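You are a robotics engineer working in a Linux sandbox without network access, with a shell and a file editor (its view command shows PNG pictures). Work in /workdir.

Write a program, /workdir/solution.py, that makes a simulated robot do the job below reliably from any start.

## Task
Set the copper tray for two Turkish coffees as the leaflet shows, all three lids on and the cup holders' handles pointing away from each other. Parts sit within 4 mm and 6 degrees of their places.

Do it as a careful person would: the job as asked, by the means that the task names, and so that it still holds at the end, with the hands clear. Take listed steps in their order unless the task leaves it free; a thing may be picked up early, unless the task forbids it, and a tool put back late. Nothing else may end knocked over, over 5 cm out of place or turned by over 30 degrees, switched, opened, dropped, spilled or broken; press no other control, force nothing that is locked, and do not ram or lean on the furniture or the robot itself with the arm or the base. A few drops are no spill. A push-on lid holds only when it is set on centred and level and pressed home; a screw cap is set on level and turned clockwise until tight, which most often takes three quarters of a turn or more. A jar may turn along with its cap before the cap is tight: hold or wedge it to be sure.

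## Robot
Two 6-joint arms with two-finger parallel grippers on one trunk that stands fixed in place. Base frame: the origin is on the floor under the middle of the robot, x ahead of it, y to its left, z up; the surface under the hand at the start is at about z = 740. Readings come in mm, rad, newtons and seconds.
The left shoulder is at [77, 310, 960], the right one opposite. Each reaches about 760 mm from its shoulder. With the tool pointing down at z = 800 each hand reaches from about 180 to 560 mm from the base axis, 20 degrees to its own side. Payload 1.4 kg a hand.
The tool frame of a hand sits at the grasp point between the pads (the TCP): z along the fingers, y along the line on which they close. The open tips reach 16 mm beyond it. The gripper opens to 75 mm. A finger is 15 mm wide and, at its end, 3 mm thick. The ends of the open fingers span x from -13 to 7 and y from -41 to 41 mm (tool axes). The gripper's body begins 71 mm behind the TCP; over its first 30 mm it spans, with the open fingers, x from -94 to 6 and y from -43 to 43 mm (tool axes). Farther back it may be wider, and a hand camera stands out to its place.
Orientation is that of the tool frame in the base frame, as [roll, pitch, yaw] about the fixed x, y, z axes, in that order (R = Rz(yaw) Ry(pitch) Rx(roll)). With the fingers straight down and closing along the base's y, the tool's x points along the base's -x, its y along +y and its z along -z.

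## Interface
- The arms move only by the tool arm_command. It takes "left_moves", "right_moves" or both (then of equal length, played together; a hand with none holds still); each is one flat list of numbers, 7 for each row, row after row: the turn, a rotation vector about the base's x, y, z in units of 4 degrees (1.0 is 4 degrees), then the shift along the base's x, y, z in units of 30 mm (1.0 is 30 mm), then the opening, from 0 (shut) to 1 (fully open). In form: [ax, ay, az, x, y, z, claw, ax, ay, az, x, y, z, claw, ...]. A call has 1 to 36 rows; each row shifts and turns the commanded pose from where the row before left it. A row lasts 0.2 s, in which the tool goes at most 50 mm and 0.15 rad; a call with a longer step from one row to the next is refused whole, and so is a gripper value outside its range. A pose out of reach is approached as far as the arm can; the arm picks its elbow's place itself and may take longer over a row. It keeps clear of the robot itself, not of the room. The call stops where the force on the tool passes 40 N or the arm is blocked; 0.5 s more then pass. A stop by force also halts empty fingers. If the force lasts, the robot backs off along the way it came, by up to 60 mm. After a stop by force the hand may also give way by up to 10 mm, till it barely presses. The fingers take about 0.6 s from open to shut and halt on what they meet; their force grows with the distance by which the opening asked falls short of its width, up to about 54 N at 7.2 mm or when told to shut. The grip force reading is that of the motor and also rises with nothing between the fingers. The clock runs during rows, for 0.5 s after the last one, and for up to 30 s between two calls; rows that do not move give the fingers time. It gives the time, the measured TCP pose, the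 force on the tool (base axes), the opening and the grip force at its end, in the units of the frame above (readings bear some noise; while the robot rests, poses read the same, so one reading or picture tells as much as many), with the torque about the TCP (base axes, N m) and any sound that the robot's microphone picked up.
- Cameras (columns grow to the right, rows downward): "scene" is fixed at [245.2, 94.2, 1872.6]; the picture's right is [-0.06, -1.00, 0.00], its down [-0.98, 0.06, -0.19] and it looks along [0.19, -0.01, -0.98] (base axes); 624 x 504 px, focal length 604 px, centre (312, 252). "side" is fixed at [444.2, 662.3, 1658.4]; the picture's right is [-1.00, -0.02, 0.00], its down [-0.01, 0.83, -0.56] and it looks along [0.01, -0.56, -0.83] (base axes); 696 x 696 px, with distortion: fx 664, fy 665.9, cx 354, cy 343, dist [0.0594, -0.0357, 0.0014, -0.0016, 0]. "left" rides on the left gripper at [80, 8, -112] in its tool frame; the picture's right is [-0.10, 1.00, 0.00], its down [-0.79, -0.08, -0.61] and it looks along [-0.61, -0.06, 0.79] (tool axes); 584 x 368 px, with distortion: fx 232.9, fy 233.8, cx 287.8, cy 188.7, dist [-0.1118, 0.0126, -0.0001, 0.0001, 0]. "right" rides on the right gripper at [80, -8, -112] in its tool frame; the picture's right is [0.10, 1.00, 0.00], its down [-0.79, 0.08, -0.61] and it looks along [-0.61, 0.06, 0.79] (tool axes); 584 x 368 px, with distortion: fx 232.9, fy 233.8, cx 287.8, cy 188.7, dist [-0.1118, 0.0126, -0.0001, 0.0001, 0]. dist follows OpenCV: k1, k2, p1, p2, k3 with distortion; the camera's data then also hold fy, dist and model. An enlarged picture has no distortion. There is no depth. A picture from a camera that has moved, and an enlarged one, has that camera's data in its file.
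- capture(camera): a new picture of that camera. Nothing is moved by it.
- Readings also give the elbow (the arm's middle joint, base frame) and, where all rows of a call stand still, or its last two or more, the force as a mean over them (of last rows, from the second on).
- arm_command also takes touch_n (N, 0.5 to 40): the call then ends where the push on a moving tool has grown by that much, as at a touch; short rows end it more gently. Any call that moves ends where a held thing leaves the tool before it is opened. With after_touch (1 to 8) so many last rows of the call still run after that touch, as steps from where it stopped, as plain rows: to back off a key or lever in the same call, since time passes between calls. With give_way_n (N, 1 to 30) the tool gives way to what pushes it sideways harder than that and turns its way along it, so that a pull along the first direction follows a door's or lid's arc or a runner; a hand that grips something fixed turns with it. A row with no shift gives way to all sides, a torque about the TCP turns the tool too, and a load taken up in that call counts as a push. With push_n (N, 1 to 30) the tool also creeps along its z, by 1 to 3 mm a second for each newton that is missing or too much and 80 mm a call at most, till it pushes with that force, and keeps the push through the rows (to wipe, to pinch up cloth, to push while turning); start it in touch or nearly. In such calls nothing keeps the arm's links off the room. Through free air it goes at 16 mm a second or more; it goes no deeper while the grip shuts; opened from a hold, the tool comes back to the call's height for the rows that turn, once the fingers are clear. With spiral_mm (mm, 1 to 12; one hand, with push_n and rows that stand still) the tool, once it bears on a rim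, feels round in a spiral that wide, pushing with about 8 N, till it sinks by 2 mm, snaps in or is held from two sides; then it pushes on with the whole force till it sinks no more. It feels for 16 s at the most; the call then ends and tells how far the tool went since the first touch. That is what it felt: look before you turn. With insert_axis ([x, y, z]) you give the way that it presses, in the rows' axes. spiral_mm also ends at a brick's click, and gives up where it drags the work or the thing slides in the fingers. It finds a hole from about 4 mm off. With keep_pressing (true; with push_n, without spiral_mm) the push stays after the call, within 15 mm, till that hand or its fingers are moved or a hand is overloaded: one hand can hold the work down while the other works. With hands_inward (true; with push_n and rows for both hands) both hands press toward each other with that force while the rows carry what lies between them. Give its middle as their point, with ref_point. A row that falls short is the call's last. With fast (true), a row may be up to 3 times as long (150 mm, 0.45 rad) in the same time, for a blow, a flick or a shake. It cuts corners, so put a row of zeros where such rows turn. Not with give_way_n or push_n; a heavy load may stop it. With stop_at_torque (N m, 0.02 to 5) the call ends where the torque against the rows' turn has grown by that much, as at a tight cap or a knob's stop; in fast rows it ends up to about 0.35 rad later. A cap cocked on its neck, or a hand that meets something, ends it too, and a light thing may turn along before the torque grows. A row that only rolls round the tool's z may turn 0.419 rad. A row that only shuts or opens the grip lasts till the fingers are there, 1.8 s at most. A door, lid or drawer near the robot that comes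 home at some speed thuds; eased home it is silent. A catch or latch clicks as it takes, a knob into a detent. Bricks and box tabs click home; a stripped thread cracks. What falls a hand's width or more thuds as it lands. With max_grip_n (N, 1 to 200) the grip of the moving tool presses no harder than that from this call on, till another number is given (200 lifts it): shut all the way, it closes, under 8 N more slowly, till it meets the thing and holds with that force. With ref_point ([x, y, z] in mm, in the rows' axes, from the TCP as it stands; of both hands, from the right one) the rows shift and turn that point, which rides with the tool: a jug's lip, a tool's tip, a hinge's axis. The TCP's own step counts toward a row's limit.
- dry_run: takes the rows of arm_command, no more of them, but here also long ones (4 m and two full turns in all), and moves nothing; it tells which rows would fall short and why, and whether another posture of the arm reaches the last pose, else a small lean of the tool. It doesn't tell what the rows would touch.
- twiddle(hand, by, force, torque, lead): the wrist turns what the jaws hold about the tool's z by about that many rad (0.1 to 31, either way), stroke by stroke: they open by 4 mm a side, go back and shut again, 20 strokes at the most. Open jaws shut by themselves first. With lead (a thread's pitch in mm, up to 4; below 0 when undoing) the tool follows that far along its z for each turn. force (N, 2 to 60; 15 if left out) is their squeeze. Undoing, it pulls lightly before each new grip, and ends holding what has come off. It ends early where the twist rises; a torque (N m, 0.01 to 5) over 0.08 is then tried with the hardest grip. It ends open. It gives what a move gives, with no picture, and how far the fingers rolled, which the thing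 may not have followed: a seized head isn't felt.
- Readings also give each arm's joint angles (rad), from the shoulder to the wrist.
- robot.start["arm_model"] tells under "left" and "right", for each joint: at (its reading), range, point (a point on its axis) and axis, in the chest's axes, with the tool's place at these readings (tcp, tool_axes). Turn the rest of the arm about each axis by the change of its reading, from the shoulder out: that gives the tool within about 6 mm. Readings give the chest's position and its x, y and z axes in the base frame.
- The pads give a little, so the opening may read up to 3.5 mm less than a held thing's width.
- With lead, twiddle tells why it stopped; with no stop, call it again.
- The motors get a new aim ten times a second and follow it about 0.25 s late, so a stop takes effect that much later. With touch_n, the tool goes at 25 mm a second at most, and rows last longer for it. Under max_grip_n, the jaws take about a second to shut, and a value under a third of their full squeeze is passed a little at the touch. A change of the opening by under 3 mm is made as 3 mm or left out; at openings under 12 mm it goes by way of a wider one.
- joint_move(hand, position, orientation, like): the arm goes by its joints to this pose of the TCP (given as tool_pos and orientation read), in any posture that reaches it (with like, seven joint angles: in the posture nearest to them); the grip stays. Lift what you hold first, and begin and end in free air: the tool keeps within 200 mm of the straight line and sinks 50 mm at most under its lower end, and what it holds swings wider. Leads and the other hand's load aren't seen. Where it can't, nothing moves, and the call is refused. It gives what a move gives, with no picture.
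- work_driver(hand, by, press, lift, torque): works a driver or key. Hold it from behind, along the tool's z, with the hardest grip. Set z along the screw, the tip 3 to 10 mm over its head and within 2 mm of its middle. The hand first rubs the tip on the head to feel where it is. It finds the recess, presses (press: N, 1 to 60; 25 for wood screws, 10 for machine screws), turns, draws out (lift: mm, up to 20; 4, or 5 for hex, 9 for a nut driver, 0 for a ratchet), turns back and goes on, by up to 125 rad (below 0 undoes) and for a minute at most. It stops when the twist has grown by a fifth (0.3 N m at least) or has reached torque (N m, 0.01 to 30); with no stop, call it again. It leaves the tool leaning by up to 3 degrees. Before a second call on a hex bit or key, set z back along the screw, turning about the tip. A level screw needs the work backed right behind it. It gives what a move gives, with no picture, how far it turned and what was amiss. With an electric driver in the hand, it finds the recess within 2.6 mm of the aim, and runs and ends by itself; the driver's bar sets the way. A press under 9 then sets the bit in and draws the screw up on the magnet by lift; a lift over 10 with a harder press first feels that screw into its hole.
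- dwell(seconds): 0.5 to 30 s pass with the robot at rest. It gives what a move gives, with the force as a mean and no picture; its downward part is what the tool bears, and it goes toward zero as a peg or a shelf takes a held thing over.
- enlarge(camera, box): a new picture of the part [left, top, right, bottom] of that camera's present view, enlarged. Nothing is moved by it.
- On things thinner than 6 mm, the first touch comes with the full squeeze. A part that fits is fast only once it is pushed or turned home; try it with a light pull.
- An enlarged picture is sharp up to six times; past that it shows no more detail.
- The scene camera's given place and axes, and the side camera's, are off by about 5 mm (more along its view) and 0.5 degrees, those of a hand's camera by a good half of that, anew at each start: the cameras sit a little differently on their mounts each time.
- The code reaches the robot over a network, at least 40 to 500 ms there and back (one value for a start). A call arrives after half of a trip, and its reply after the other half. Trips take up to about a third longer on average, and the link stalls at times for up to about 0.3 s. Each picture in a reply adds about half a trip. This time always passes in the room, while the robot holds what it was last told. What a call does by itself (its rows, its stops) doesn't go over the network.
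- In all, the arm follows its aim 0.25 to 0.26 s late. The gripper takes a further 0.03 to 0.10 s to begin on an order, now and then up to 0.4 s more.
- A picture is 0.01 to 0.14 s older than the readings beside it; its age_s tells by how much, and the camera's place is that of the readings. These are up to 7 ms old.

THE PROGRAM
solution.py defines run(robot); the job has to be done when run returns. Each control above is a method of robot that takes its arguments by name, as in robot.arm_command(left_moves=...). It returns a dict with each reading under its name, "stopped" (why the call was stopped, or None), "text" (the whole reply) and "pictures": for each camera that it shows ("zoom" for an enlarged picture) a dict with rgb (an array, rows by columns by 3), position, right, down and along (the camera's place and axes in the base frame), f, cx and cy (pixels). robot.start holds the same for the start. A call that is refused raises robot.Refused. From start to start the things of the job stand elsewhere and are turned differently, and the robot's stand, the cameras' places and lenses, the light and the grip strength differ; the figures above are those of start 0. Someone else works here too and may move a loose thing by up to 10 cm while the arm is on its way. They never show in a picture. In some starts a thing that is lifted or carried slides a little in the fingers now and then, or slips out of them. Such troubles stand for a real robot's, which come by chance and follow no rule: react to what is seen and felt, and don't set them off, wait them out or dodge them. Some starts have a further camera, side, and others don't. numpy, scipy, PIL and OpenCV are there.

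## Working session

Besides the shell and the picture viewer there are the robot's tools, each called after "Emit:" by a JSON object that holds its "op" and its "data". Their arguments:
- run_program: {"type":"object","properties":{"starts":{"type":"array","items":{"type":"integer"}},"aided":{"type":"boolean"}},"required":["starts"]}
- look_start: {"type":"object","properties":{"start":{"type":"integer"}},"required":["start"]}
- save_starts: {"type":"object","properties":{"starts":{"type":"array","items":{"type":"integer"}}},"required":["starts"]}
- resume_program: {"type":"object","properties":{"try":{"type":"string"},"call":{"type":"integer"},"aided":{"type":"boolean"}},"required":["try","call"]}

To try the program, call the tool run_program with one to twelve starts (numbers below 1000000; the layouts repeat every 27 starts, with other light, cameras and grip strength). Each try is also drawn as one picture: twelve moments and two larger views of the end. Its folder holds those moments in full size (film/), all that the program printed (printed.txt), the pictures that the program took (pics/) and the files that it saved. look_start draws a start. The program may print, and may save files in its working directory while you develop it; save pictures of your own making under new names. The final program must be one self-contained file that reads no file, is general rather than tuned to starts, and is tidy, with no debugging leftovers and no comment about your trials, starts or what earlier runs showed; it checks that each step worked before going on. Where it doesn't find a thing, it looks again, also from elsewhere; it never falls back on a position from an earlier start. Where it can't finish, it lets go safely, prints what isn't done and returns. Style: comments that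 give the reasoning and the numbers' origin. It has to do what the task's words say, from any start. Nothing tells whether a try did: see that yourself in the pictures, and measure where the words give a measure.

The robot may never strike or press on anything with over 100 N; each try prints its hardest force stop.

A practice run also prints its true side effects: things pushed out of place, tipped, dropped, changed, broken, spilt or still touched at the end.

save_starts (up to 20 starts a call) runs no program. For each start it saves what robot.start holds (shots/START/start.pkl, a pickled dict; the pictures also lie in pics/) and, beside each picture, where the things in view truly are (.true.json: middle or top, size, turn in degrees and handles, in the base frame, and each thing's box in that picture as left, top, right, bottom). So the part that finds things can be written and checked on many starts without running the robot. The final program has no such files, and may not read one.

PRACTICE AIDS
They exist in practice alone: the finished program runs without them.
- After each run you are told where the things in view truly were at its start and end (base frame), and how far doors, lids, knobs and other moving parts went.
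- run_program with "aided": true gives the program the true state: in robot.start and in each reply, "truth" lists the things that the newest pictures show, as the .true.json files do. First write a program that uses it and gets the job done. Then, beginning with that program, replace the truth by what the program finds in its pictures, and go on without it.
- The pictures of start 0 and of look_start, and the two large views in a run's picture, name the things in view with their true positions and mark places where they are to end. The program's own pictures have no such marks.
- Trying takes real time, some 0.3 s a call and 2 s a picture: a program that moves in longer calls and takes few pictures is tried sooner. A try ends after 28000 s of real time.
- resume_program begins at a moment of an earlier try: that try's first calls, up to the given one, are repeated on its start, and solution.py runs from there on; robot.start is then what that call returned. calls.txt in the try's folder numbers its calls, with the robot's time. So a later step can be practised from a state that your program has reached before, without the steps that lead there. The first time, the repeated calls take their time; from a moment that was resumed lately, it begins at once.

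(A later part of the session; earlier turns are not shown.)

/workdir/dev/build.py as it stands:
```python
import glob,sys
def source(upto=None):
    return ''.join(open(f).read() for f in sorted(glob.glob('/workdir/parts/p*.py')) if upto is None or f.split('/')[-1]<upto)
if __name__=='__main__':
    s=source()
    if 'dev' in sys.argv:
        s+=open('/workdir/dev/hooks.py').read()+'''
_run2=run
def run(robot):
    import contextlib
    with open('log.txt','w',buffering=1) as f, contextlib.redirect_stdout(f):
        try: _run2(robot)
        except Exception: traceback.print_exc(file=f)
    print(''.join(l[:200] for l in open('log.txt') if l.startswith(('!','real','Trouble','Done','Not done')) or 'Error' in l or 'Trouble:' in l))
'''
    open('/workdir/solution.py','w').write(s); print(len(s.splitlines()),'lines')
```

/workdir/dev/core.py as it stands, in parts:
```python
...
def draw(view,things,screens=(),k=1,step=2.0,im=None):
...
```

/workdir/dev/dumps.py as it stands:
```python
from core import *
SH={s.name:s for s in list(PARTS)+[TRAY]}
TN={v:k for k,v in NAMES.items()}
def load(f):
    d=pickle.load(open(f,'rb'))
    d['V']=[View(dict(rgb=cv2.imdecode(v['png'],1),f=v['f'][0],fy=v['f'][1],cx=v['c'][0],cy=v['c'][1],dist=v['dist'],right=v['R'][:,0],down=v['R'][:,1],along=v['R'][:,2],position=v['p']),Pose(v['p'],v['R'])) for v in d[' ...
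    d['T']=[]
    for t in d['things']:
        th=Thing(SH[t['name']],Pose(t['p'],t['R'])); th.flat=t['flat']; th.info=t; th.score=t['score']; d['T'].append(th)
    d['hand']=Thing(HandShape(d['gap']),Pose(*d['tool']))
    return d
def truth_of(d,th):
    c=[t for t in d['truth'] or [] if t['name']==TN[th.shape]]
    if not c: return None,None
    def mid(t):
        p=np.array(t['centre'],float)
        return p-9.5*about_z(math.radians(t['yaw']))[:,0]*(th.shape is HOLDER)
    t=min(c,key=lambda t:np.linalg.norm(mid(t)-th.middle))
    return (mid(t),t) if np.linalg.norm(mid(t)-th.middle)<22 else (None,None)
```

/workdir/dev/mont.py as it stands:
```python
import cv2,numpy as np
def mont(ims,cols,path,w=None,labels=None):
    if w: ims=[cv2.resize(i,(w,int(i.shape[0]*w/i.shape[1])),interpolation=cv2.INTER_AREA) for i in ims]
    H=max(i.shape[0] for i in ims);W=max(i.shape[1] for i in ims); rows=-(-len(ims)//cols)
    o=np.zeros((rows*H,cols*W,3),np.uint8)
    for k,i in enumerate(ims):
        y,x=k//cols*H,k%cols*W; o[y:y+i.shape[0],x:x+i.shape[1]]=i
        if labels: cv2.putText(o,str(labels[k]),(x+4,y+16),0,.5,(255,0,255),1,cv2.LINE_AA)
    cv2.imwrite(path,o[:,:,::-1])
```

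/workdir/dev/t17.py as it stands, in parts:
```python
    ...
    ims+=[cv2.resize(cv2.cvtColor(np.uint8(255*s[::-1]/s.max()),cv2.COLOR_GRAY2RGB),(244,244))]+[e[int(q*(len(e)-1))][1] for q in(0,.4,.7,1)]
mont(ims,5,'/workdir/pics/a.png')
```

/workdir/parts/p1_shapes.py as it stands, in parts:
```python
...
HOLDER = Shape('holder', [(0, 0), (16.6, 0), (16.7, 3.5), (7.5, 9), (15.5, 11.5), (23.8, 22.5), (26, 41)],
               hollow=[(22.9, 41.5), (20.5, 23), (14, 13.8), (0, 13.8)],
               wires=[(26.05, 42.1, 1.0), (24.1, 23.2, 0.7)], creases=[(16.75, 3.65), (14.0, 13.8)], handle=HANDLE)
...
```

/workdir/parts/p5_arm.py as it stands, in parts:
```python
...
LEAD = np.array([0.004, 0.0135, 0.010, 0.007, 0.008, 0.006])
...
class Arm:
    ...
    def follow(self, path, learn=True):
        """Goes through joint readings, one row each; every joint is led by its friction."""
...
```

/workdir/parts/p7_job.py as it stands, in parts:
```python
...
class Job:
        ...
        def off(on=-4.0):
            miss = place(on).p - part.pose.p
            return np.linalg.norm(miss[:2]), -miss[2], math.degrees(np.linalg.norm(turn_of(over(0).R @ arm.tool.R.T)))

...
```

Emit:
{"op": "run_program", "data": {"starts": [0,1,9,15,20,23], "aided": true}}

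```text
start 0: the program ran to its end; ended at 867 s after 688 calls; force stops 0; side effects: none; picture: runs/029_start0/film.png
truly, at the start (base frame, mm): copper coffee tray middle [455.0, 69.0, 747.0], turned -179.0 degrees; metal saucer middle [441.0, 249.0, 756.0], turned -80.0 degrees; cup holder middle [423.0, 426.0, 769.0], turned 4.0 degrees; porcelain cup middle [550.0, 300.0, 770.0], turned -90.0 degrees; small cup lid middle [583.0, 441.0, 770.0], turned 106.0 degrees; small water glass middle [675.0, 380.0, 784.0], turned -8.0 degrees; metal saucer middle [403.0, -143.0, 756.0], turned 60.0 degrees; cup holder middle [445.0, -317.0, 769.0], turned -20.0 degrees; porcelain cup middle [535.0, -188.0, 770.0], turned 24.0 degrees; small cup lid middle [543.0, -266.0, 770.0], turned -88.0 degrees; small water glass middle [649.0, -373.0, 760.0], turned -178.0 degrees; footed sweet bowl middle [643.0, 305.0, 770.0], turned -90.0 degrees; large sweet lid middle [632.0, -158.0, 776.0], turned -88.0 degrees; sweets board middle [536.0, -211.0, 744.0], turned -88.0 degrees; cup board middle [545.0, 355.0, 744.0], turned -90.0 degrees
truly, at the end (base frame, mm): copper coffee tray middle [455.0, 69.0, 747.0], turned -179.0 degrees; metal saucer middle [543.0, 108.0, 752.0], turned -104.0 degrees; cup holder middle [552.0, 108.0, 769.0], turned 1.0 degrees; porcelain cup middle [543.0, 107.0, 784.0], turned 40.0 degrees; small cup lid middle [543.0, 106.0, 823.0], turned -61.0 degrees; small water glass middle [375.0, 10.0, 780.0], turned -142.0 degrees; metal saucer middle [367.0, 106.0, 752.0], turned 146.0 degrees; cup holder middle [357.0, 106.0, 769.0], turned -179.0 degrees; porcelain cup middle [365.0, 107.0, 784.0], turned -92.0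 degrees; small cup lid middle [364.0, 108.0, 823.0], turned -32.0 degrees; small water glass middle [539.0, 12.0, 780.0], turned 2.0 degrees; footed sweet bowl middle [456.0, 33.0, 766.0], turned 139.0 degrees; large sweet lid middle [457.0, 34.0, 810.0], turned -103.0 degrees
Trouble: the left arm was stopped: stopped in row 6 (left hand): the held thing left the tool; the commanded pose is now the measured one
Done: the tray is set.
real time 1019.7049911022186

start 1: the program ran to its end; ended at 1140 s after 1055 calls; force stops 0; side effects: none; picture: runs/029_start1/film.png
truly, at the start (base frame, mm): copper coffee tray middle [496.0, 87.0, 747.0], turned 12.0 degrees; metal saucer middle [448.0, 319.0, 756.0], turned -88.0 degrees; cup holder middle [404.0, 504.0, 759.0], turned 175.0 degrees; porcelain cup middle [557.0, 325.0, 770.0], turned -177.0 degrees; small cup lid middle [535.0, 393.0, 770.0], turned -171.0 degrees; small water glass middle [660.0, 403.0, 784.0], turned 14.0 degrees; metal saucer middle [404.0, -139.0, 756.0], turned 46.0 degrees; cup holder middle [402.0, -286.0, 769.0], turned 152.0 degrees; porcelain cup middle [550.0, -170.0, 770.0], turned -90.0 degrees; small cup lid middle [553.0, -270.0, 770.0], turned -173.0 degrees; small water glass middle [664.0, -320.0, 784.0], turned -163.0 degrees; footed sweet bowl middle [634.0, 320.0, 770.0], turned -88.0 degrees; large sweet lid middle [625.0, -94.0, 772.0], turned -74.0 degrees; cup board middle [535.0, 367.0, 744.0], turned -88.0 degrees; sweets board middle [545.0, -225.0, 744.0], turned -90.0 degrees
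truly, at the end (base frame, mm): copper coffee tray middle [496.0, 87.0, 747.0], turned 12.0 degrees; metal saucer middle [589.0, 68.0, 752.0], turned -117.0 degrees; cup holder middle [595.0, 72.0, 769.0], turned 30.0 degrees; porcelain cup middle [586.0, 68.0, 784.0], turned -95.0 degrees; small cup lid middle [587.0, 67.0, 823.0], turned 56.0 degrees; small water glass middle [566.0, 161.0, 780.0], turned 25.0 degrees; metal saucer middle [418.0, 34.0, 752.0], turned -40.0 degrees; cup holder middle [409.0, 32.0, 769.0], turned -169.0 degrees; porcelain cup middle [417.0, 33.0, 784.0], turned 153.0 degrees; small cup lid middle [418.0, 34.0, 823.0], turned -131.0 degrees; small water glass middle [405.0, 128.0, 780.0], turned -170.0 degrees; footed sweet bowl middle [490.0, 122.0, 766.0], turned -76.0 degrees; large sweet lid middle [489.0, 122.0, 810.0], turned -43.0 degrees
Trouble: the saucer or a thing near it is not where it was
Trouble: the cup does not go down into its place
! infinite stance inf [ 340. -380.  740.]
Done: the tray is set.
real time 1308.7027735710144

start 9: the program ran to its end; ended at 537 s after 346 calls; force stops 0; side effects: none; picture: runs/029_start9/film.png
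truly, at the start (base frame, mm): copper coffee tray middle [501.0, 87.0, 747.0], turned 4.0 degrees; metal saucer middle [409.0, 300.0, 756.0], turned -150.0 degrees; cup holder middle [339.0, 451.0, 761.0], turned 175.0 degrees; porcelain cup middle [566.0, 266.0, 770.0], turned 142.0 degrees; small cup lid middle [551.0, 377.0, 770.0], turned 82.0 degrees; small water glass middle [655.0, 385.0, 784.0], turned 150.0 degrees; metal saucer middle [328.0, -169.0, 748.0], turned 29.0 degrees; cup holder middle [396.0, -300.0, 769.0], turned -40.0 degrees; porcelain cup middle [550.0, -170.0, 770.0], turned -90.0 degrees; small cup lid middle [611.0, -287.0, 770.0], turned 85.0 degrees; small water glass middle [748.0, -314.0, 761.0], turned -90.0 degrees; footed sweet bowl middle [643.0, 305.0, 770.0], turned -90.0 degrees; large sweet lid middle [654.0, -91.0, 772.0], turned -6.0 degrees; cup board middle [545.0, 355.0, 744.0], turned -90.0 degrees; sweets board middle [545.0, -225.0, 744.0], turned -90.0 degrees
truly, at the end (base frame, mm): copper coffee tray middle [501.0, 87.0, 747.0], turned 4.0 degrees; metal saucer middle [409.0, 300.0, 756.0], turned -150.0 degrees; cup holder middle [339.0, 451.0, 761.0], turned 175.0 degrees; porcelain cup middle [566.0, 266.0, 770.0], turned 142.0 degrees; small cup lid middle [551.0, 377.0, 770.0], turned 82.0 degrees; small water glass middle [416.0, 141.0, 780.0], turned 0.0 degrees; metal saucer middle [328.0, -169.0, 748.0], turned 29.0 degrees; cup holder middle [396.0, -300.0, 769.0], turned -40.0 degrees; porcelain cup middle [550.0, -170.0, 770.0], turned -90.0 degrees; small cup lid middle [611.0, -287.0, 770.0], turned 85.0 degrees; small water glass middle [748.0, -314.0, 761.0], turned -90.0 degrees; footed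 sweet bowl middle [499.0, 124.0, 766.0], turned -85.0 degrees; large sweet lid middle [499.0, 124.0, 810.0], turned -39.0 degrees
Trouble: the glass or a thing near it is not where it was
Trouble: the glass or a thing near it is not where it was
Trouble: the glass or a thing near it is not where it was
Trouble: the glass or a thing near it is not where it was
Trouble: the glass or a thing near it is not where it was
Trouble: the glass or a thing near it is not where it was
Trouble: the glass or a thing near it is not where it was
Not done: glass, saucer, saucer, holder, holder, cup, cup, cup lid, cup lid
real time 559.5375769138336

start 15: the program ran to its end; ended at 757 s after 624 calls; force stops 0; side effects: none; picture: runs/029_start15/film.png
truly, at the start (base frame, mm): copper coffee tray middle [522.0, 17.0, 747.0], turned -91.0 degrees; metal saucer middle [430.0, 309.0, 756.0], turned 19.0 degrees; cup holder middle [467.0, 473.0, 761.0], turned -34.0 degrees; porcelain cup middle [542.0, 241.0, 770.0], turned -90.0 degrees; small cup lid middle [545.0, 311.0, 770.0], turned -10.0 degrees; small water glass middle [624.0, 339.0, 784.0], turned -166.0 degrees; metal saucer middle [397.0, -233.0, 755.0], turned 171.0 degrees; cup holder middle [430.0, -347.0, 769.0], turned -118.0 degrees; porcelain cup middle [548.0, -243.0, 770.0], turned -24.0 degrees; small cup lid middle [546.0, -359.0, 770.0], turned 73.0 degrees; small water glass middle [711.0, -445.0, 760.0], turned -158.0 degrees; footed sweet bowl middle [635.0, 246.0, 770.0], turned -90.0 degrees; large sweet lid middle [641.0, -198.0, 776.0], turned 43.0 degrees; sweets board middle [545.0, -275.0, 744.0], turned -90.0 degrees; cup board middle [537.0, 296.0, 744.0], turned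 -90.0 degrees; teal t-shirt middle [666.0, 561.0, 771.0], its own corners (two of the hem, then the upper outer ends) [[700.0, 533.0, 742.0], [642.0, 544.0, 741.0], [580.0, 529.0, 741.0], [714.0, 598.0, 741.0]], the middle of its top edge [609.0, 576.0, 762.0], 20% lying open
truly, at the end (base frame, mm): copper coffee tray middle [522.0, 17.0, 747.0], turned -91.0 degrees; metal saucer middle [486.0, 108.0, 752.0], turned 30.0 degrees; cup holder middle [485.0, 118.0, 769.0], turned 88.0 degrees; porcelain cup middle [485.0, 110.0, 784.0], turned 66.0 degrees; small cup lid middle [485.0, 109.0, 823.0], turned 144.0 degrees; small water glass middle [583.0, 97.0, 780.0], turned 165.0 degrees; metal saucer middle [484.0, -71.0, 752.0], turned -138.0 degrees; cup holder middle [484.0, -80.0, 769.0], turned -91.0 degrees; porcelain cup middle [486.0, -70.0, 784.0], turned -2.0 degrees; small cup lid middle [486.0, -69.0, 823.0], turned 112.0 degrees; small water glass middle [579.0, -65.0, 781.0], turned 14.0 degrees; footed sweet bowl middle [557.0, 16.0, 766.0], turned -157.0 degrees; large sweet lid middle [556.0, 16.0, 810.0], turned 76.0 degrees
Done: the tray is set.
real time 882.2667157649994

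start 20: the program ran to its end; ended at 612 s after 426 calls; force stops 0; side effects: none; picture: runs/029_start20/film.png
truly, at the start (base frame, mm): copper coffee tray middle [526.0, 67.0, 747.0], turned -89.0 degrees; metal saucer middle [457.0, 310.0, 756.0], turned -90.0 degrees; cup holder middle [415.0, 533.0, 761.0], turned -172.0 degrees; porcelain cup middle [550.0, 300.0, 770.0], turned -90.0 degrees; small cup lid middle [570.0, 441.0, 770.0], turned -180.0 degrees; small water glass middle [669.0, 394.0, 784.0], turned -104.0 degrees; metal saucer middle [397.0, -154.0, 755.0], turned -4.0 degrees; cup holder middle [378.0, -303.0, 763.0], turned 125.0 degrees; porcelain cup middle [544.0, -200.0, 770.0], turned 91.0 degrees; small cup lid middle [587.0, -349.0, 767.0], turned 169.0 degrees; small water glass middle [733.0, -375.0, 760.0], turned -137.0 degrees; footed sweet bowl middle [643.0, 305.0, 770.0], turned -90.0 degrees; large sweet lid middle [626.0, -181.0, 776.0], turned 61.0 degrees; cup board middle [545.0, 355.0, 744.0], turned -90.0 degrees; sweets board middle [545.0, -225.0, 744.0], turned -90.0 degrees
truly, at the end (base frame, mm): copper coffee tray middle [526.0, 67.0, 747.0], turned -89.0 degrees; metal saucer middle [457.0, 310.0, 756.0], turned -90.0 degrees; cup holder middle [415.0, 533.0, 761.0], turned -172.0 degrees; porcelain cup middle [550.0, 300.0, 770.0], turned -90.0 degrees; small cup lid middle [570.0, 441.0, 770.0], turned -180.0 degrees; small water glass middle [584.0, 151.0, 780.0], turned 167.0 degrees; metal saucer middle [397.0, -154.0, 755.0], turned -4.0 degrees; cup holder middle [378.0, -303.0, 763.0], turned 125.0 degrees; porcelain cup middle [544.0, -200.0, 770.0], turned 91.0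 degrees; small cup lid middle [587.0, -349.0, 767.0], turned 169.0 degrees; small water glass middle [733.0, -375.0, 760.0], turned -137.0 degrees; footed sweet bowl middle [561.0, 70.0, 767.0], turned -151.0 degrees; large sweet lid middle [563.0, 69.0, 811.0], turned 105.0 degrees
Trouble: the glass or a thing near it is not where it was
Trouble: the glass or a thing near it is not where it was
Trouble: the glass or a thing near it is not where it was
Trouble: the glass or a thing near it is not where it was
Trouble: the glass or a thing near it is not where it was
Trouble: the glass or a thing near it is not where it was
Trouble: the glass or a thing near it is not where it was
Not done: glass, saucer, saucer, holder, holder, cup, cup, cup lid, cup lid
real time 719.6478536128998

start 23: the program ran to its end; ended at 1060 s after 710 calls; force stops 0; side effects: none; picture: runs/029_start23/film.png
truly, at the start (base frame, mm): copper coffee tray middle [505.0, 65.0, 747.0], turned -90.0 degrees; metal saucer middle [410.0, 309.0, 756.0], turned -171.0 degrees; cup holder middle [412.0, 449.0, 769.0], turned 121.0 degrees; porcelain cup middle [535.0, 269.0, 770.0], turned 21.0 degrees; small cup lid middle [542.0, 408.0, 770.0], turned 2.0 degrees; small water glass middle [617.0, 423.0, 784.0], turned -84.0 degrees; metal saucer middle [457.0, -180.0, 756.0], turned -90.0 degrees; cup holder middle [285.0, -148.0, 761.0], turned 76.0 degrees; porcelain cup middle [656.0, -35.0, 762.0], turned -2.0 degrees; small cup lid middle [527.0, -296.0, 770.0], turned -2.0 degrees; small water glass middle [678.0, -387.0, 760.0], turned -4.0 degrees; footed sweet bowl middle [628.0, 318.0, 770.0], turned -84.0 degrees; large sweet lid middle [637.0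, -203.0, 776.0], turned -143.0 degrees; cup board middle [525.0, 357.0, 744.0], turned -84.0 degrees; sweets board middle [545.0, -225.0, 744.0], turned -90.0 degrees
truly, at the end (base frame, mm): copper coffee tray middle [505.0, 65.0, 747.0], turned -90.0 degrees; metal saucer middle [468.0, -24.0, 752.0], turned 131.0 degrees; cup holder middle [468.0, 164.0, 769.0], turned 90.0 degrees; porcelain cup middle [470.0, 155.0, 784.0], turned 152.0 degrees; small cup lid middle [471.0, 154.0, 823.0], turned -27.0 degrees; small water glass middle [565.0, 146.0, 780.0], turned -139.0 degrees; metal saucer middle [468.0, 154.0, 752.0], turned -68.0 degrees; cup holder middle [468.0, -33.0, 769.0], turned -90.0 degrees; porcelain cup middle [469.0, -23.0, 784.0], turned -55.0 degrees; small cup lid middle [470.0, -23.0, 823.0], turned 34.0 degrees; small water glass middle [563.0, -16.0, 780.0], turned 94.0 degrees; footed sweet bowl middle [541.0, 66.0, 766.0], turned -114.0 degrees; large sweet lid middle [542.0, 67.0, 810.0], turned -73.0 degrees
Trouble: the saucer or a thing near it is not where it was
Done: the tray is set.
real time 1132.2916367053986
```

```bash
cd /workdir; grep -E "^(CHOOSE|PUT|Trouble|UNSEAT|SEEK|!)|sits holder" runs/029_start1/log.txt | cut -c1-150 | tail -52
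```

```text
CHOOSE c81 t136 bowl lid [628.1 -95.3 776.7] right cost 1.6 lean 34 bowl None
PUT c173 bowl lid ok [ 0.7 -0.1  0. ] tilt 0.0 score 0.70 yaw 0.0
UNSEAT bowl lid bowl 0.83/118 aside 1.5 twist 0.0 tilt 7.9
CHOOSE c176 t223 bowl lid [494.2 119.1 810.6] left cost 0.0 lean 0 bowl None
PUT c218 bowl lid ok [0.2 0.1 0. ] tilt 0.0 score 0.83 yaw 0.0
CHOOSE c222 t270 glass [664.9 401.7 780.4] left cost 1.5 lean 38 glass+ None
SEEK glass True 0.55->0.78 [ -3.    0.6 -10.1] [0.7 0.5 0. ]
PUT c255 glass ok [1.  0.6 0. ] tilt 0.0 score 0.72 yaw 0.0
CHOOSE c255 t305 glass [ 670.8 -321.5  780.5] right cost 1.5 lean 38 glass- None
PUT c300 glass ok [ 0.6  0.9 -0. ] tilt 0.0 score 0.58 yaw 0.0
CHOOSE c305 t366 saucer [452.3 316.1 755.8] left cost 4.2 lean 53 saucer+ None
PUT c370 saucer ok [ 2.1 -0.4  0. ] tilt 0.0 score 0.77 yaw 0.0
CHOOSE c370 t445 saucer [ 410.2 -140.9  751.9] left cost 5.1 lean 54 saucer- None
Trouble: the saucer or a thing near it is not where it was
CHOOSE c404 t491 saucer [ 402.  -156.7  759.3] right cost 5.5 lean 50 saucer- None
PUT c446 saucer ok [ 0.9  1.2 -0. ] tilt 0.0 score 0.73 yaw 0.0
CHOOSE c453 t553 holder [ 416.8 -291.9  765.7] right cost 0.1 lean 8 saucer- None
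PUT c489 holder ok [-0.3 -0.3  0. ] tilt 0.0 score 0.68 yaw -0.4
CHOOSE c489 t596 holder [416.1 497.4 766.4] left cost 12.8 lean 28 saucer+ (array([259.8, 159.4, 756.2]), array([0. , 1. , 0.3]))
PUT c520 holder relay [-2.8  1.6  1.2] tilt 71.8 score 0.71 yaw 1.8
CHOOSE c520 t638 holder [256.1 181.4 764.2] left cost 2.8 lean 35 saucer+ None
PUT c591 holder ok [0.1 0.3 0. ] tilt 0.0 score 0.77 yaw 2.0
   sits holder saucer- 0.85/213 aside 0.3 twist 0.8 tilt 0.0
   sits holder saucer+ 0.72/248 aside 1.6 twist 1.1 tilt 0.0
CHOOSE c598 t740 cup [ 555.2 -171.4  770.9] right cost 1.6 lean 8 saucer- None
PUT c635 cup ok [-0.7 -0.3 -0. ] tilt 0.0 score 0.58 yaw 0.0
CHOOSE c635 t794 cup [560.8 321.8 770.9] left cost 2.9 lean 30 saucer+ None
Trouble: the cup does not go down into its place
! infinite stance inf [ 340. -380.  740.]
PUT c740 cup relay [-0.2 -0.2  0. ] tilt 0.0 score 0.82 yaw 0.0
   sits holder saucer- 0.72/169 aside 0.7 twist 0.9 tilt 0.0
   sits holder saucer+ 0.64/246 aside 0.5 twist 2.3 tilt 0.0
CHOOSE c759 t952 cup [ 341.7 -135.9  762.9] left cost 2.9 lean 30 saucer+ None
PUT c800 cup ok [-0.  -0.5  0. ] tilt 0.0 score 0.84 yaw 0.0
   sits holder saucer- 0.72/172 aside 0.7 twist 0.8 tilt 0.0
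UNSEAT holder saucer+ 0.63/177 aside 0.4 twist 7.3 tilt 0.0
CHOOSE c807 t1010 cup [596.7  64.8 784.4] left cost 1.6 lean 30 None (array([ 340., -140.,  740.]), array([0., 0., 1.]))
PUT c855 cup relay [-0.   0.4  0. ] tilt 0.0 score 0.82 yaw 0.0
CHOOSE c855 t1068 holder [597.   64.8 769.1] left cost 1.0 lean 30 saucer+ None
PUT c908 holder ok [ 0.4 -0.   0. ] tilt 0.0 score 0.76 yaw -1.7
   sits holder saucer- 0.72/172 aside 0.7 twist 0.7 tilt 0.0
   sits holder saucer+ 0.64/246 aside 0.9 twist 1.0 tilt 0.0
CHOOSE c915 t1134 cup [ 340.  -139.6  762.9] left cost 2.9 lean 30 saucer+ None
PUT c959 cup ok [-1.1 -0.2 -0. ] tilt 0.0 score 0.86 yaw 0.0
   sits holder saucer- 0.72/171 aside 0.7 twist 0.7 tilt 0.0
   sits holder saucer+ 0.57/175 aside 1.6 twist 3.9 tilt 0.0
CHOOSE c966 t1197 cup lid [ 558.6 -271.1  770.7] right cost 0.2 lean 15 saucer- None
PUT c1005 cup lid ok [ 1.4  0.6 -0. ] tilt 0.0 score 0.78 yaw 0.0
CHOOSE c1005 t1244 cup lid [538.9 390.1 770.7] left cost 1.0 lean 30 saucer+ None
PUT c1048 cup lid ok [ 1.5 -0.9  0. ] tilt 0.0 score 0.82 yaw 0.0
   sits holder saucer- 0.78/136 aside 0.2 twist 0.9 tilt 0.0
   sits holder saucer+ 0.63/154 aside 1.9 twist 4.3 tilt 0.0
```

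```bash
cd /workdir; sed -n '/CHOOSE c635/,/CHOOSE c966/p' runs/029_start1/log.txt | grep -vE "^   L" | sed -E 's/saucer est[^;]*;?//; s/tray \[.*\] [-0-9.]+ view/v/' | cut -c1-220
```

```text
CHOOSE c635 t794 cup [560.8 321.8 770.9] left cost 2.9 lean 30 saucer+ None
   trim [-0.2  1.7  0.9] [0. 0. 0.]
   trim [-0.1  1.6  0.8] [0. 0. 0.]
   trim [-3.4 -0.2 -5. ] [0. 0. 0.]
   trim [-2.1  0.5 -4.7] [0. 0. 0.]
   trim [ 2.2 -0.2  3.7] [0. 0. 0.]
   fingers 0 gap 48.2
      =  holder est[ 2.  -0.7 29.2] T0.0 true[ 1.7 -0.5 29. ] T0 ; cup est[ 1.4  6.8 92.3] T0.5 true[ 1.5  6.8 92. ] T1 v [ 0.3 -0.7 -0.6]
      =  holder est[ 2.  -0.7 29.2] T0.0 true[ 1.7 -0.5 29. ] T0 ; cup est[ 3.2  0.8 63.2] T0.4 true[ 3.3  1.3 63. ] T1 v [ 0.4 -0.7 -0.6]
   trim [ -0.8  -1.8 -18.8] [-0.2 -0.4 -0.4]
   trim [  1.3  -0.8 -15.5] [-0.1 -0.7 -0.2]
      =  holder est[ 2.  -0.7 29.2] T0.0 true[ 1.7 -0.5 29. ] T0 ; cup est[ 2.6 -0.3 59.8] T0.4 true[ 2.  -0.4 60. ] T1 v [ 0.4 -0.7 -0.6]
      =  holder est[ 2.  -0.8 29.2] T0.0 true[ 3.8 -5.2 31. ] T11 ; cup est[ 6.8 -9.  54.2] T1.7 true[ 6.2 -9.5 54. ] T2 v [ 0.4 -0.7 -0.5]
      =  holder est[ 0.7 -1.5 29.2] T0.0 true[-0.5 -1.6 30. ] T1 ; cup est[ 0.8 -0.5 53.2] T0.8 true[ 1.  -0.2 53. ] T1 v [ 0.4 -0.7 -0.6]
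   trim [ -0.9   1.  -19. ] [ 0.  -0.   0.2]
   trim [  3.5  -2.5 -17.7] [-0.2 -0.8  0.2]
   trim [ -0.    1.  -19.1] [ 0.1  0.  -0.1]
      =  holder est[ 0.7 -1.5 29.2] T0.0 true[ 0.5 -1.8 29. ] T0 ; cup est[ 0.1 -1.3 65.6] T0.1 true[-0.2 -1.  65. ] T0 v [ 0.4 -0.7 -0.6]
      =  holder est[ 0.9 -1.7 29.2] T0.0 true[ 1.3 -3.  29. ] T2 ; cup est[ 3.8 -2.8 51.3] T1.0 true[ 3.5 -2.8 51. ] T1 v [ 0.4 -0.7 -0.5]
      =  holder est[ 1.  -1.8 29.2] T0.0 true[ 0.5 -2.1 29. ] T0 ; cup est[-0.4 -1.9 60.3] T0.2 true[-0.4 -2.  60. ] T0 v [ 0.4 -0.7 -0.6]
   trim [ -2.1  -0.2 -23. ] [ 0.   0.4 -0.1]
   trim [ -0.3   1.9 -22.6] [0.1 0.1 0. ]
      =  holder est[ 1.  -1.7 29.2] T0.0 true[ 0.5 -2.1 29. ] T0 ; cup est[ 1.8 -1.7 67.9] T0.1 true[ 1.7 -1.4 68. ] T0 v [ 0.4 -0.7 -0.6]
      =  holder est[ 1.2 -1.6 29.2] T0.0 true[ 1.3 -3.5 30. ] T5 ; cup est[ 3.  -6.5 52.8] T1.5 true[ 3.6 -6.9 53. ] T2 v [ 0.4 -0.7 -0.5]
      =  holder est[ 1.1 -1.5 29.2] T0.0 true[ 0.8 -1.5 29. ] T0 ; cup est[ 2.4 -1.1 63.6] T0.9 true[ 2.7 -1.6 63. ] T1 v [ 0.4 -0.7 -0.6]
   trim [ -1.5  -0.7 -19.2] [ 0.   0.9 -0.2]
   trim [ -4.6   3.5 -26.5] [0.6 1.3 0.1]
   trim [ -0.6   0.8 -26.7] [0.3 0.3 0.3]
      =  holder est[ 1.1 -1.7 29.2] T0.0 true[ 0.8 -1.5 29. ] T0 ; cup est[ 1.6 -1.8 71.8] T0.6 true[ 1.5 -2.4 71. ] T0 v [ 0.4 -0.7 -0.6]
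      =  holder est[ 1.4 -1.9 29.2] T0.0 true[ 1.9 -2.3 29. ] T1 ; cup est[ 3.6 -4.  53.5] T1.4 true[ 4.1 -5.  53. ] T1 v [ 0.4 -0.8 -0.5]
Trouble: the cup does not go down into its place
   fingers 0 gap 48.2
! infinite stance inf [ 340. -380.  740.]
   fingers 62.6 gap 62.0
PUT c740 cup relay [-0.2 -0.2  0. ] tilt 0.0 score 0.82 yaw 0.0
   sits bowl lid bowl 0.87/163 aside 0.5 twist 0.0 tilt 0.0
   sits glass glass- 0.68/219 aside 0.9 twist 0.0 tilt 0.0
   sits glass glass+ 0.68/234 aside 0.6 twist 0.0 tilt 0.0
   sits cup saucer- 0.76/113 aside 0.7 twist 0.0 tilt 0.0
   sits holder saucer- 0.72/169 aside 0.7 twist 0.9 tilt 0.0
   sits holder saucer+ 0.64/246 aside 0.5 twist 2.3 tilt 0.0
SURVEY c759 t951 tray [500.9  84.7 740. ] 12 saucer[597, 65, 752] 0.69/0.65; holder[423, 31, 769] 0.72/0.77; cup lid[539, 390, 771] 0.78/0.86; cup[422, 31, 784] 0.76/0.89; cup lid[559, -271, 771] 0.76/0.87; cup[342, -136
CHOOSE c759 t952 cup [ 341.7 -135.9  762.9] left cost 2.9 lean 30 saucer+ None
   trim [ 0.  -2.3  2.4] [0. 0. 0.]
   fingers 0 gap 49.5
      =  holder est[ 2.1 -1.4 29.2] T0.0 true[ 1.9 -2.3 29. ] T0 ; cup est[-0.  -2.  92.6] T0.2 true[-0.2 -1.  93. ] T0 v [ 0.3 -0.7 -0.7]
      =  holder est[ 2.1 -1.4 29.2] T0.0 true[ 1.9 -2.3 29. ] T0 ; cup est[ 1.3 -2.3 67.8] T0.1 true[ 0.6 -2.2 68. ] T0 v [ 0.3 -0.7 -0.6]
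   trim [  0.6   1.  -23.4] [-0.1 -0.1 -0.1]
   trim [  1.8   1.1 -20.6] [ 0.  -0.2 -0. ]
   trim [ -0.4   2.  -19. ] [0.2 0.1 0. ]
      =  holder est[ 2.1 -1.4 29.2] T0.0 true[ 1.9 -2.3 29. ] T0 ; cup est[ 0.5 -1.4 61.9] T0.5 true[-0.2 -1.  62. ] T1 v [ 0.3 -0.7 -0.6]
   trim [  1.7   0.3 -17.5] [-0.2 -0.4 -0.1]
      =  holder est[ 2.1 -1.4 29.2] T0.0 true[ 1.9 -2.3 29. ] T0 ; cup est[ 1.8 -2.2 61.9] T0.3 true[ 1.5 -2.4 62. ] T0 v [ 0.3 -0.7 -0.6]
      =  holder est[ 2.  -1.4 29.2] T0.0 true[ 1.9 -2.3 29. ] T0 ; cup est[ 1.8 -1.9 44.4] T0.3 true[ 1.7 -1.4 44. ] T0 v [ 0.4 -0.7 -0.6]
   trim [ -1.5   1.1 -15.1] [0. 0. 0.]
   fingers 62.6 gap 62.5
      =  holder est[ 2.1 -1.7 29.2] T0.0 true[ 2.1 -1.4 29. ] T0 ; cup est[ 2.1 -2.1 44.7] T0.7 true[ 1.7 -1.4 44. ] T0 v [ 0.4 -0.7 -0.6]
      = cup est[ 1.9 -2.2 44.4] T0.0 true[ 1.7 -1.4 44. ] T0 v [ 0.4 -0.7 -0.6]
PUT c800 cup ok [-0.  -0.5  0. ] tilt 0.0 score 0.84 yaw 0.0
   sits bowl lid bowl 0.87/163 aside 0.6 twist 0.0 tilt 0.0
   sits glass glass- 0.68/219 aside 0.9 twist 0.0 tilt 0.0
   sits glass glass+ 0.68/234 aside 0.6 twist 0.0 tilt 0.0
   sits cup saucer- 0.76/113 aside 1.0 twist 0.0 tilt 0.0
   sits holder saucer- 0.72/172 aside 0.7 twist 0.8 tilt 0.0
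   sits cup saucer+ 0.71/123 aside 0.9 twist 0.0 tilt 0.0
UNSEAT holder saucer+ 0.63/177 aside 0.4 twist 7.3 tilt 0.0
   sits saucer saucer+ 0.80/157 aside 1.2 twist 0.0 tilt 0.0
CHOOSE c807 t1010 cup [596.7  64.8 784.4] left cost 1.6 lean 30 None (array([ 340., -140.,  740.]), array([0., 0., 1.]))
      = cup est[ 1.7 -1.4 44.4] T0.0 true[ 1.7 -1.4 44. ] T0 v [ 0.5 -0.5 -0.7]
      = cup est[ 1.8 -1.4 44.4] T0.0 true[ 1.7 -1.4 44. ] T0 v [ 0.6 -0.6 -0.6]
      = cup est[ 1.7 -1.3 44.4] T0.0 true[ 1.7 -1.4 44. ] T0 v [ 0.6 -0.6 -0.5]
   trim [-1.8 -0.1 -3.5] [0. 0. 0.]
   fingers 0 gap 48.2
      = cup est[-0.8 -0.9 66.1] T0.7 true[-1.2 -0.8 66. ] T0 v [ 0.6 -0.6 -0.5]
   fingers 62.6 gap 62.0
PUT c855 cup relay [-0.   0.4  0. ] tilt 0.0 score 0.82 yaw 0.0
CHOOSE c855 t1068 holder [597.   64.8 769.1] left cost 1.0 lean 30 saucer+ None
      = holder est[ 0.9 -0.9 28.6] T0.5 true[-0.1 -1.6 29. ] T0 v [ 0.7 -0.2 -0.7]
      = holder est[ 1.  -0.8 28.7] T0.5 true[-0.1 -1.6 29. ] T0 v [ 0.8 -0.2 -0.6]
      = holder est[ 0.9 -0.9 28.8] T0.4 true[-0.1 -1.6 29. ] T0 v [ 0.8 -0.3 -0.5]
   fingers 0 gap 51.5
      = holder est[-0.5 -1.2 48. ] T1.0 true[-2.4 -1.5 47. ] T1 v [ 0.8 -0.3 -0.5]
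      =  holder est[ 2.6  0.  66.8] T0.2 true[ 1.7  0.2 66. ] T1 v [ 0.8 -0.1 -0.6]
      =  holder est[-1.3  1.9 32.7] T4.6 true[-2.   1.8 31. ] T5 v [ 0.8 -0.1 -0.6]
   trim [ 4.1  0.5 -5.6] [ 0.2 -0.8  0. ]
   trim [ 3.1 -1.5 -5.8] [ 0.  -0.6  0.1]
   trim [ 2.5  0.5 -6.4] [ 0.1 -0.3  0.2]
      =  holder est[-0.7 -0.4 35.6] T0.1 true[-1.4 -0.3 35. ] T0 v [ 0.9 -0.1 -0.5]
      =  holder est[ 0.5 -0.7 32.5] T0.6 true[-0.6 -1.5 32. ] T0 v [ 0.9 -0.1 -0.5]
      =  holder est[-0.2  1.6 35.7] T0.3 true[-0.9  1.4 35. ] T0 v [ 0.9 -0.1 -0.5]
   trim [ 0.2 -1.7 -6.5] [-0.2  0.2 -0. ]
   trim [-1.3 -0.4 -6.9] [ 0.   0.5 -0.1]
   trim [-2.8  0.  -8.9] [ 0.3  0.7 -0. ]
      =  holder est[ 1.1 -0.9 38.3] T0.6 true[ 0.6 -0.9 38. ] T0 v [ 0.9 -0.1 -0.5]
   trim [-1.8  0.7 -9.2] [0.3 0.5 0.1]
   trim [-1.2  0.4 -9. ] [0.2 0.4 0.1]
   trim [-1.2  0.5 -8.7] [0.2 0.4 0.1]
      =  holder est[-0.4 -0.1 37.7] T0.2 true[-1.4 -0.5 37. ] T0 v [ 0.9 -0.1 -0.5]
      =  holder est[-0.4 -0.1 29.6] T0.4 true[-1.4 -0.5 29. ] T0 v [ 0.9 -0.1 -0.5]
   fingers 64.8 gap 64.9
      =  holder est[-0.7 -0.3 29.8] T0.6 true[-1.4 -0.5 29. ] T0 v [ 0.9 -0.1 -0.5]
      = holder est[-0.  -0.4 29.2] T0.0 true[-1.4 -0.5 29. ] T0 v [ 0.8 -0.1 -0.6]
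PUT c908 holder ok [ 0.4 -0.   0. ] tilt 0.0 score 0.76 yaw -1.7
   sits bowl lid bowl 0.88/163 aside 0.5 twist 0.0 tilt 0.0
   sits glass glass- 0.68/219 aside 0.9 twist 0.0 tilt 0.0
   sits glass glass+ 0.68/234 aside 0.6 twist 0.0 tilt 0.0
   sits cup saucer- 0.76/113 aside 1.1 twist 0.0 tilt 0.0
   sits holder saucer- 0.72/172 aside 0.7 twist 0.7 tilt 0.0
   sits holder saucer+ 0.64/246 aside 0.9 twist 1.0 tilt 0.0
CHOOSE c915 t1134 cup [ 340.  -139.6  762.9] left cost 2.9 lean 30 saucer+ None
   trim [-2.   2.1 -0.4] [0. 0. 0.]
   fingers 0 gap 49.5
      =  holder est[-0.8 -0.3 29.2] T0.0 true[-1.4 -0.5 29. ] T0 ; cup est[-4.6 -3.7 99.4] T1.1 true[ -5.5  -1.9 100. ] T1 v [ 0.2 -0.7 -0.7]
      =  holder est[-1.  -0.2 29.2] T0.0 true[-1.4 -0.3 29. ] T0 ; cup est[-3.7  1.2 59.4] T0.7 true[-4.5  3.  60. ] T1 v [ 0.2 -0.7 -0.6]
   trim [ -6.1   1.9 -26.9] [ 0.4  0.9 -0. ]
   trim [  2.8  -0.8 -23.2] [-0.2 -0.8  0.2]
   trim [ -1.9   1.6 -27.9] [0.  0.  0.2]
      =  holder est[-1.2 -0.2 29.2] T0.0 true[-1.4 -0.3 29. ] T0 ; cup est[-3.5  2.2 67.2] T1.2 true[-4.5  3.  68. ] T2 v [ 0.2 -0.7 -0.6]
   trim [  3.1  -2.  -22.8] [-0.5 -1.   0.2]
   trim [  2.3  -0.4 -19.2] [-0.3 -0.7  0.3]
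   trim [ -0.9  -0.2 -22. ] [-0.2 -0.2  0.3]
      =  holder est[-1.3 -0.1 29.2] T0.0 true[-1.4 -0.3 29. ] T0 ; cup est[-0.1  0.1 65.5] T0.3 true[-0.8  1.2 66. ] T1 v [ 0.2 -0.7 -0.6]
   trim [ -1.   -0.5 -21.1] [-0.1 -0.3  0.1]
   trim [  1.3   0.8 -22.7] [-0.2 -0.6  0.2]
   trim [  0.8  -0.8 -22.3] [-0.2 -0.6  0. ]
      =  holder est[-1.2 -0.2 29.2] T0.0 true[-1.4 -0.5 29. ] T1 ; cup est[-0.8 -0.2 44.5] T0.6 true[-1.   0.2 45. ] T1 v [ 0.2 -0.8 -0.6]
   fingers 62.6 gap 62.3
      =  holder est[-2.1 -0.4 29.2] T0.0 true[-2.3 -0.3 29. ] T0 ; cup est[-3.2 -0.5 44.5] T0.5 true[-3.1 -0.4 44. ] T0 v [ 0.2 -0.8 -0.6]
      = cup est[-3.2 -0.4 44.4] T0.0 true[-3.1 -0.4 44. ] T0 v [ 0.2 -0.7 -0.6]
PUT c959 cup ok [-1.1 -0.2 -0. ] tilt 0.0 score 0.86 yaw 0.0
   sits bowl lid bowl 0.87/165 aside 0.5 twist 0.0 tilt 0.0
   sits glass glass- 0.68/219 aside 0.9 twist 0.0 tilt 0.0
   sits glass glass+ 0.69/234 aside 0.6 twist 0.0 tilt 0.0
   sits cup saucer- 0.76/113 aside 1.2 twist 0.0 tilt 0.0
   sits holder saucer- 0.72/171 aside 0.7 twist 0.7 tilt 0.0
   sits cup saucer+ 0.71/121 aside 1.8 twist 0.0 tilt 0.0
   sits holder saucer+ 0.57/175 aside 1.6 twist 3.9 tilt 0.0
CHOOSE c966 t1197 cup lid [ 558.6 -271.1  770.7] right cost 0.2 lean 15 saucer- None
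```

```bash
cd /workdir/dev; cat > t22.py <<'EOF'
from core import *
np.set_printoptions(precision=1,suppress=True,linewidth=200)
for f in sorted(glob.glob('/workdir/runs/029*/follow.pkl')):
    F=pickle.load(open(f,'rb'))
    for side in (1,-1):
        R=[r for r in F if r['side']==side and r['kind']=='follow' and r['learn'] and r['n']<12]
        if len(R)<10: continue
        H=np.array([r['h'] for r in R]); E=np.array([r['aim']-r['q'] for r in R]); Q=np.array([r['q'] for r in R])
        lead=[];res=[];off=[]
        for j in range(6):
            ok=np.abs(H[:,j])>0.99
            A=np.c_[H[ok,j],np.ones(ok.sum())]; c=np.linalg.lstsq(A,E[ok,j],rcond=None)[0]; lead.append(c[0]); off.append(c[1]); res.append(np.std(E[ok,j]-A@c))
        print(f.split('/')[-2],side,len(R),'lead',np.array(lead)*1e3,'off',np.array(off)*1e3,'res',np.array(res)*1e3)
print(LEAD*1e3)
EOF
python t22.py; python - <<'EOF'
from dumps import *
for f in sorted(glob.glob('/workdir/runs/029_start1/dump/*.pkl'))[-42:]:
    d=pickle.load(open(f,'rb'))
    h=[t for t in d['truth'] if t['name']=='cup holder' and t['centre'][0]>550]
    print(f[-7:-4],[t['name'] for t in d['things'] if t['held']],h and (h[0]['yaw'],h[0]['tilt']),end=' | ')
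EOF
```

```text
029_start0 1 32 lead [ 3.4 16.4  9.6  5.8  5.   5. ] off [-0.4 -3.5  2.1 -4.3 -1.4 -0.2] res [ 1.1  5.  10.8  7.8  3.2  2.7]
029_start0 -1 49 lead [ 4.2 14.5  6.2  6.7  7.5  4.2] off [-0.9 -1.5 -7.5  1.3 -0.4 -0.6] res [1.4 4.5 8.9 8.1 4.8 3.9]
029_start1 1 91 lead [ 4.1 16.1  9.   5.3  7.6  4.3] off [ -0.1 -13.   12.6  -5.8   0.8  -0.6] res [ 3.8 10.  17.1 10.1  3.5  5. ]
029_start1 -1 46 lead [ 4.1 16.3 12.3 10.3  7.9  5.2] off [-0.3 -4.1 -2.3 -2.  -1.7 -0.3] res [ 1.7  6.3 11.2  9.4  3.7  2.5]
029_start15 1 34 lead [ 3.5 16.6 10.7  7.7  6.8  5.5] off [  0.4   0.8 -10.7   2.   -1.1   0.9] res [1.4 7.  8.9 6.3 3.2 2.3]
029_start15 -1 42 lead [ 3.9 15.3  9.9  8.2  7.9  5.8] off [-0.5 -1.2 -7.2  2.5  0.2  0.3] res [1.4 4.  6.8 7.  2.9 2.2]
029_start20 1 12 lead [ 4.7 18.7 13.1  3.   6.5  4.5] off [-0.8 -2.5 -1.2 -4.8 -0.1 -0.8] res [ 1.4  5.7 10.2  8.3  3.8  2.1]
029_start20 -1 22 lead [ 4.5 18.3  9.7  8.9  7.6  5.5] off [ 1.5 -4.  -0.3 -0.8  2.2  2.2] res [ 2.2  4.1 10.   6.7  2.7  3.1]
029_start23 1 40 lead [ 4.5 15.2  6.5  5.1  6.2  4.7] off [ -2.    0.6 -10.1   1.6  -1.6   1.9] res [1.4 4.1 5.9 6.5 3.  3. ]
029_start23 -1 48 lead [ 3.9 14.9  7.1  6.5  7.1  6.3] off [ 0.9 -0.7 -2.4 -5.8  3.2  1.1] res [1.4 5.7 8.5 9.4 3.8 2.5]
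029_start9 1 11 lead [ 4.6 16.6  4.2  6.5  6.   4.2] off [ 0.3 -2.6 -5.9  0.5  1.  -1.2] res [1.1 4.1 6.8 9.2 2.2 3.9]
029_start9 -1 12 lead [ 5.  17.2  8.2  6.6  7.9  5.5] off [ 0.6 -2.7 -3.7  0.9  2.  -1.4] res [0.8 3.2 8.  4.8 3.1 3. ]
[ 4.  13.5 10.   7.   8.   6. ]
200 ['holder'] (28.0, 1) | 201 ['holder'] (29.0, 5) | 202 ['holder'] (29.0, 0) | 203 ['holder'] (29.0, 0) | 204 ['holder'] (30.0, 0) | 205 ['holder'] (30.0, 0) | 206 ['holder'] (30.0, 0) | 207 ['holder'] (30.0, 0) | 208 [] (30.0, 0) | 209 [] (30.0, 0) | 210 [] (30.0, 0) | 211 [] (30.0, 0) | 212 [] (30.0, 0) | 213 ['cup'] (30.0, 0) | 214 ['cup'] (30.0, 0) | 215 ['cup'] (29.0, 0) | 216 ['cup'] (29.0, 0) | 217 ['cup'] (29.0, 0) | 218 ['cup'] (30.0, 1) | 219 [] (30.0, 0) | 220 [] (30.0, 0) | 221 [] (30.0, 0) | 222 [] (30.0, 0) | 223 [] (30.0, 0) | 224 ['cup lid'] (30.0, 0) | 225 ['cup lid'] (30.0, 0) | 226 ['cup lid'] (30.0, 0) | 227 ['cup lid'] (30.0, 0) | 228 ['cup lid'] (30.0, 0) | 229 [] (30.0, 0) | 230 [] (30.0, 0) | 231 [] (30.0, 0) | 232 [] (30.0, 0) | 233 [] (30.0, 0) | 234 ['cup lid'] (30.0, 0) | 235 ['cup lid'] (30.0, 0) | 236 ['cup lid'] (30.0, 0) | 237 ['cup lid'] (30.0, 0) | 238 ['cup lid'] (30.0, 0) | 239 ['cup lid'] (30.0, 0) | 240 [] (30.0, 0) | 241 [] (30.0, 0) | 
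```

```bash
cd /workdir/dev; python - <<'EOF'
from dumps import *
for f in sorted(glob.glob('/workdir/runs/029_start1/dump/*.pkl'))[105:205]:
    d=pickle.load(open(f,'rb'))
    h=[t for t in d['truth'] if t['name']=='cup holder' and not(t['centre'][0]>400 and t['centre'][0]<420 and t['centre'][1]<50)]
    e=[t for t in d['things'] if t['name']=='holder'][1]
    if h and (e['held'] or e['target']): print(f[-7:-4],'H'*e['held'],h[0]['yaw'],h[0]['tilt'],'est %.0f'%math.degrees(math.atan2(e['R'][1,0],e['R'][0,0])),'%.2f'%e['score'],end=' | ')
EOF
```

```text
107  175.0 74 est 174 0.73 | 108  175.0 74 est 174 0.74 | 109  175.0 74 est 174 0.79 | 110 H 174.0 73 est 173 0.78 | 111 H 175.0 76 est 174 0.78 | 112 H 175.0 75 est 174 0.79 | 113 H 175.0 76 est 174 0.78 | 114  172.0 73 est 176 0.72 | 115  172.0 73 est 176 0.71 | 116  172.0 73 est 173 0.75 | 117  172.0 73 est 172 0.72 | 118  172.0 73 est 172 0.72 | 119 H 172.0 73 est 171 0.76 | 120 H 13.0 1 est 11 0.75 | 121 H 13.0 1 est 12 0.72 | 122 H 13.0 1 est 12 0.75 | 123 H 13.0 0 est 11 0.75 | 124 H 13.0 0 est 12 0.77 | 125 H 13.0 0 est 11 0.75 | 126 H 14.0 0 est 12 0.71 | 127 H 13.0 1 est 12 0.72 | 128 H 13.0 0 est 12 0.76 | 129 H 13.0 0 est 12 0.75 | 130 H 13.0 0 est 12 0.77 | 131  13.0 0 est 14 0.76 | 132  13.0 0 est 14 0.77 | 146  13.0 0 est 13 0.76 | 147  13.0 0 est 13 0.75 | 148  13.0 0 est 13 0.75 | 149  14.0 11 est 13 0.27 | 150  16.0 1 est 13 0.68 | 151  16.0 0 est 13 0.69 | 152  16.0 2 est 13 0.50 | 153  18.0 0 est 13 0.68 | 154  18.0 0 est 13 0.68 | 155  19.0 5 est 13 0.40 | 156  20.0 0 est 13 0.68 | 157  20.0 0 est 13 0.69 | 158  24.0 1 est 13 0.59 | 174  24.0 0 est 10 0.67 | 175  24.0 0 est 10 0.68 | 176  24.0 0 est 10 0.65 | 177  24.0 0 est 9 0.65 | 178  24.0 0 est 10 0.69 | 179  24.0 0 est 10 0.66 | 196  22.0 0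 est 4 0.78 | 197  22.0 0 est 4 0.78 | 198  22.0 0 est 4 0.80 | 199 H 18.0 1 est 2 0.73 | 200 H 28.0 1 est 11 0.75 | 201 H 29.0 5 est 11 0.73 | 202 H 29.0 0 est 12 0.72 | 203 H 29.0 0 est 11 0.75 | 204 H 30.0 0 est 12 0.73 | 205 H 30.0 0 est 12 0.74 | 
```

```bash
cd /workdir/dev; grep -n "" ../runs/029_start1/calls.txt | sed -n '803,810p' | cut -c1-140; ls ../runs/029_start1/pics | grep -E "^80[0-9]" | tr '\n' ' '; python - <<'EOF'
from dumps import *
import json
def pic(f):
    j=json.load(open(f.replace('.png','.json'))); return j,cv2.imread(f)[...,::-1].copy()
fs=sorted(glob.glob('/workdir/runs/029_start1/pics/*_zoom.png'),key=lambda f:int(f.split('/')[-1].split('_')[0]))
print(fs[-3:]); j,im=pic(fs[-1]); print(j)
ims=[pic(f)[1] for f in fs[-2:]]
d=load('/workdir/runs/029_start1/dump/198.pkl'); h=[t for t in d['T'] if t.shape is HOLDER][1]
ims+=[draw(d['V'][0],[h],[d['hand']])]
d=load('/workdir/runs/029_start1/dump/205.pkl'); h=[t for t in d['T'] if t.shape is HOLDER][1]
ims+=[draw(d['V'][0],[h],[d['hand']])]
mont([cv2.resize(i,(560,400)) for i in ims],2,'/workdir/pics/a.png')
EOF
```

```text
803:803 874.3 s enlarge
804:804 874.5 s enlarge
805:805 874.7 s enlarge
806:806 874.9 s enlarge
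807:807 875.1 s enlarge
808:808 882.6 s arm_command
809:809 882.7 s capture
810:810 882.9 s enlarge
800_zoom.json 800_zoom.png 801_zoom.json 801_zoom.png 802_zoom.json 802_zoom.png 803_zoom.json 803_zoom.png 804_zoom.json 804_zoom.png 805_zoom.json 805_zoom.png 806_zoom.json 806_zoom.png 807_zoom.json 807_zoom.png 808_zoom.json 808_zoom.png 809_zoom.json 809_zoom.png ['/workdir/runs/029_start1/pics/1109_zoom.png', '/workdir/runs/029_start1/pics/1110_zoom.png', '/workdir/runs/029_start1/pics/1111_zoom.png']
{'position': [199.0, -74.8, 1867.6], 'right': [0.5195, -0.8545, 0.0], 'down': [-0.8371, -0.5089, -0.201], 'along': [0.1718, 0.1044, -0.9796], 'f': 3100.0, 'cx': 72.0, 'cy': 786.0, 'age_s': 0.044}
```

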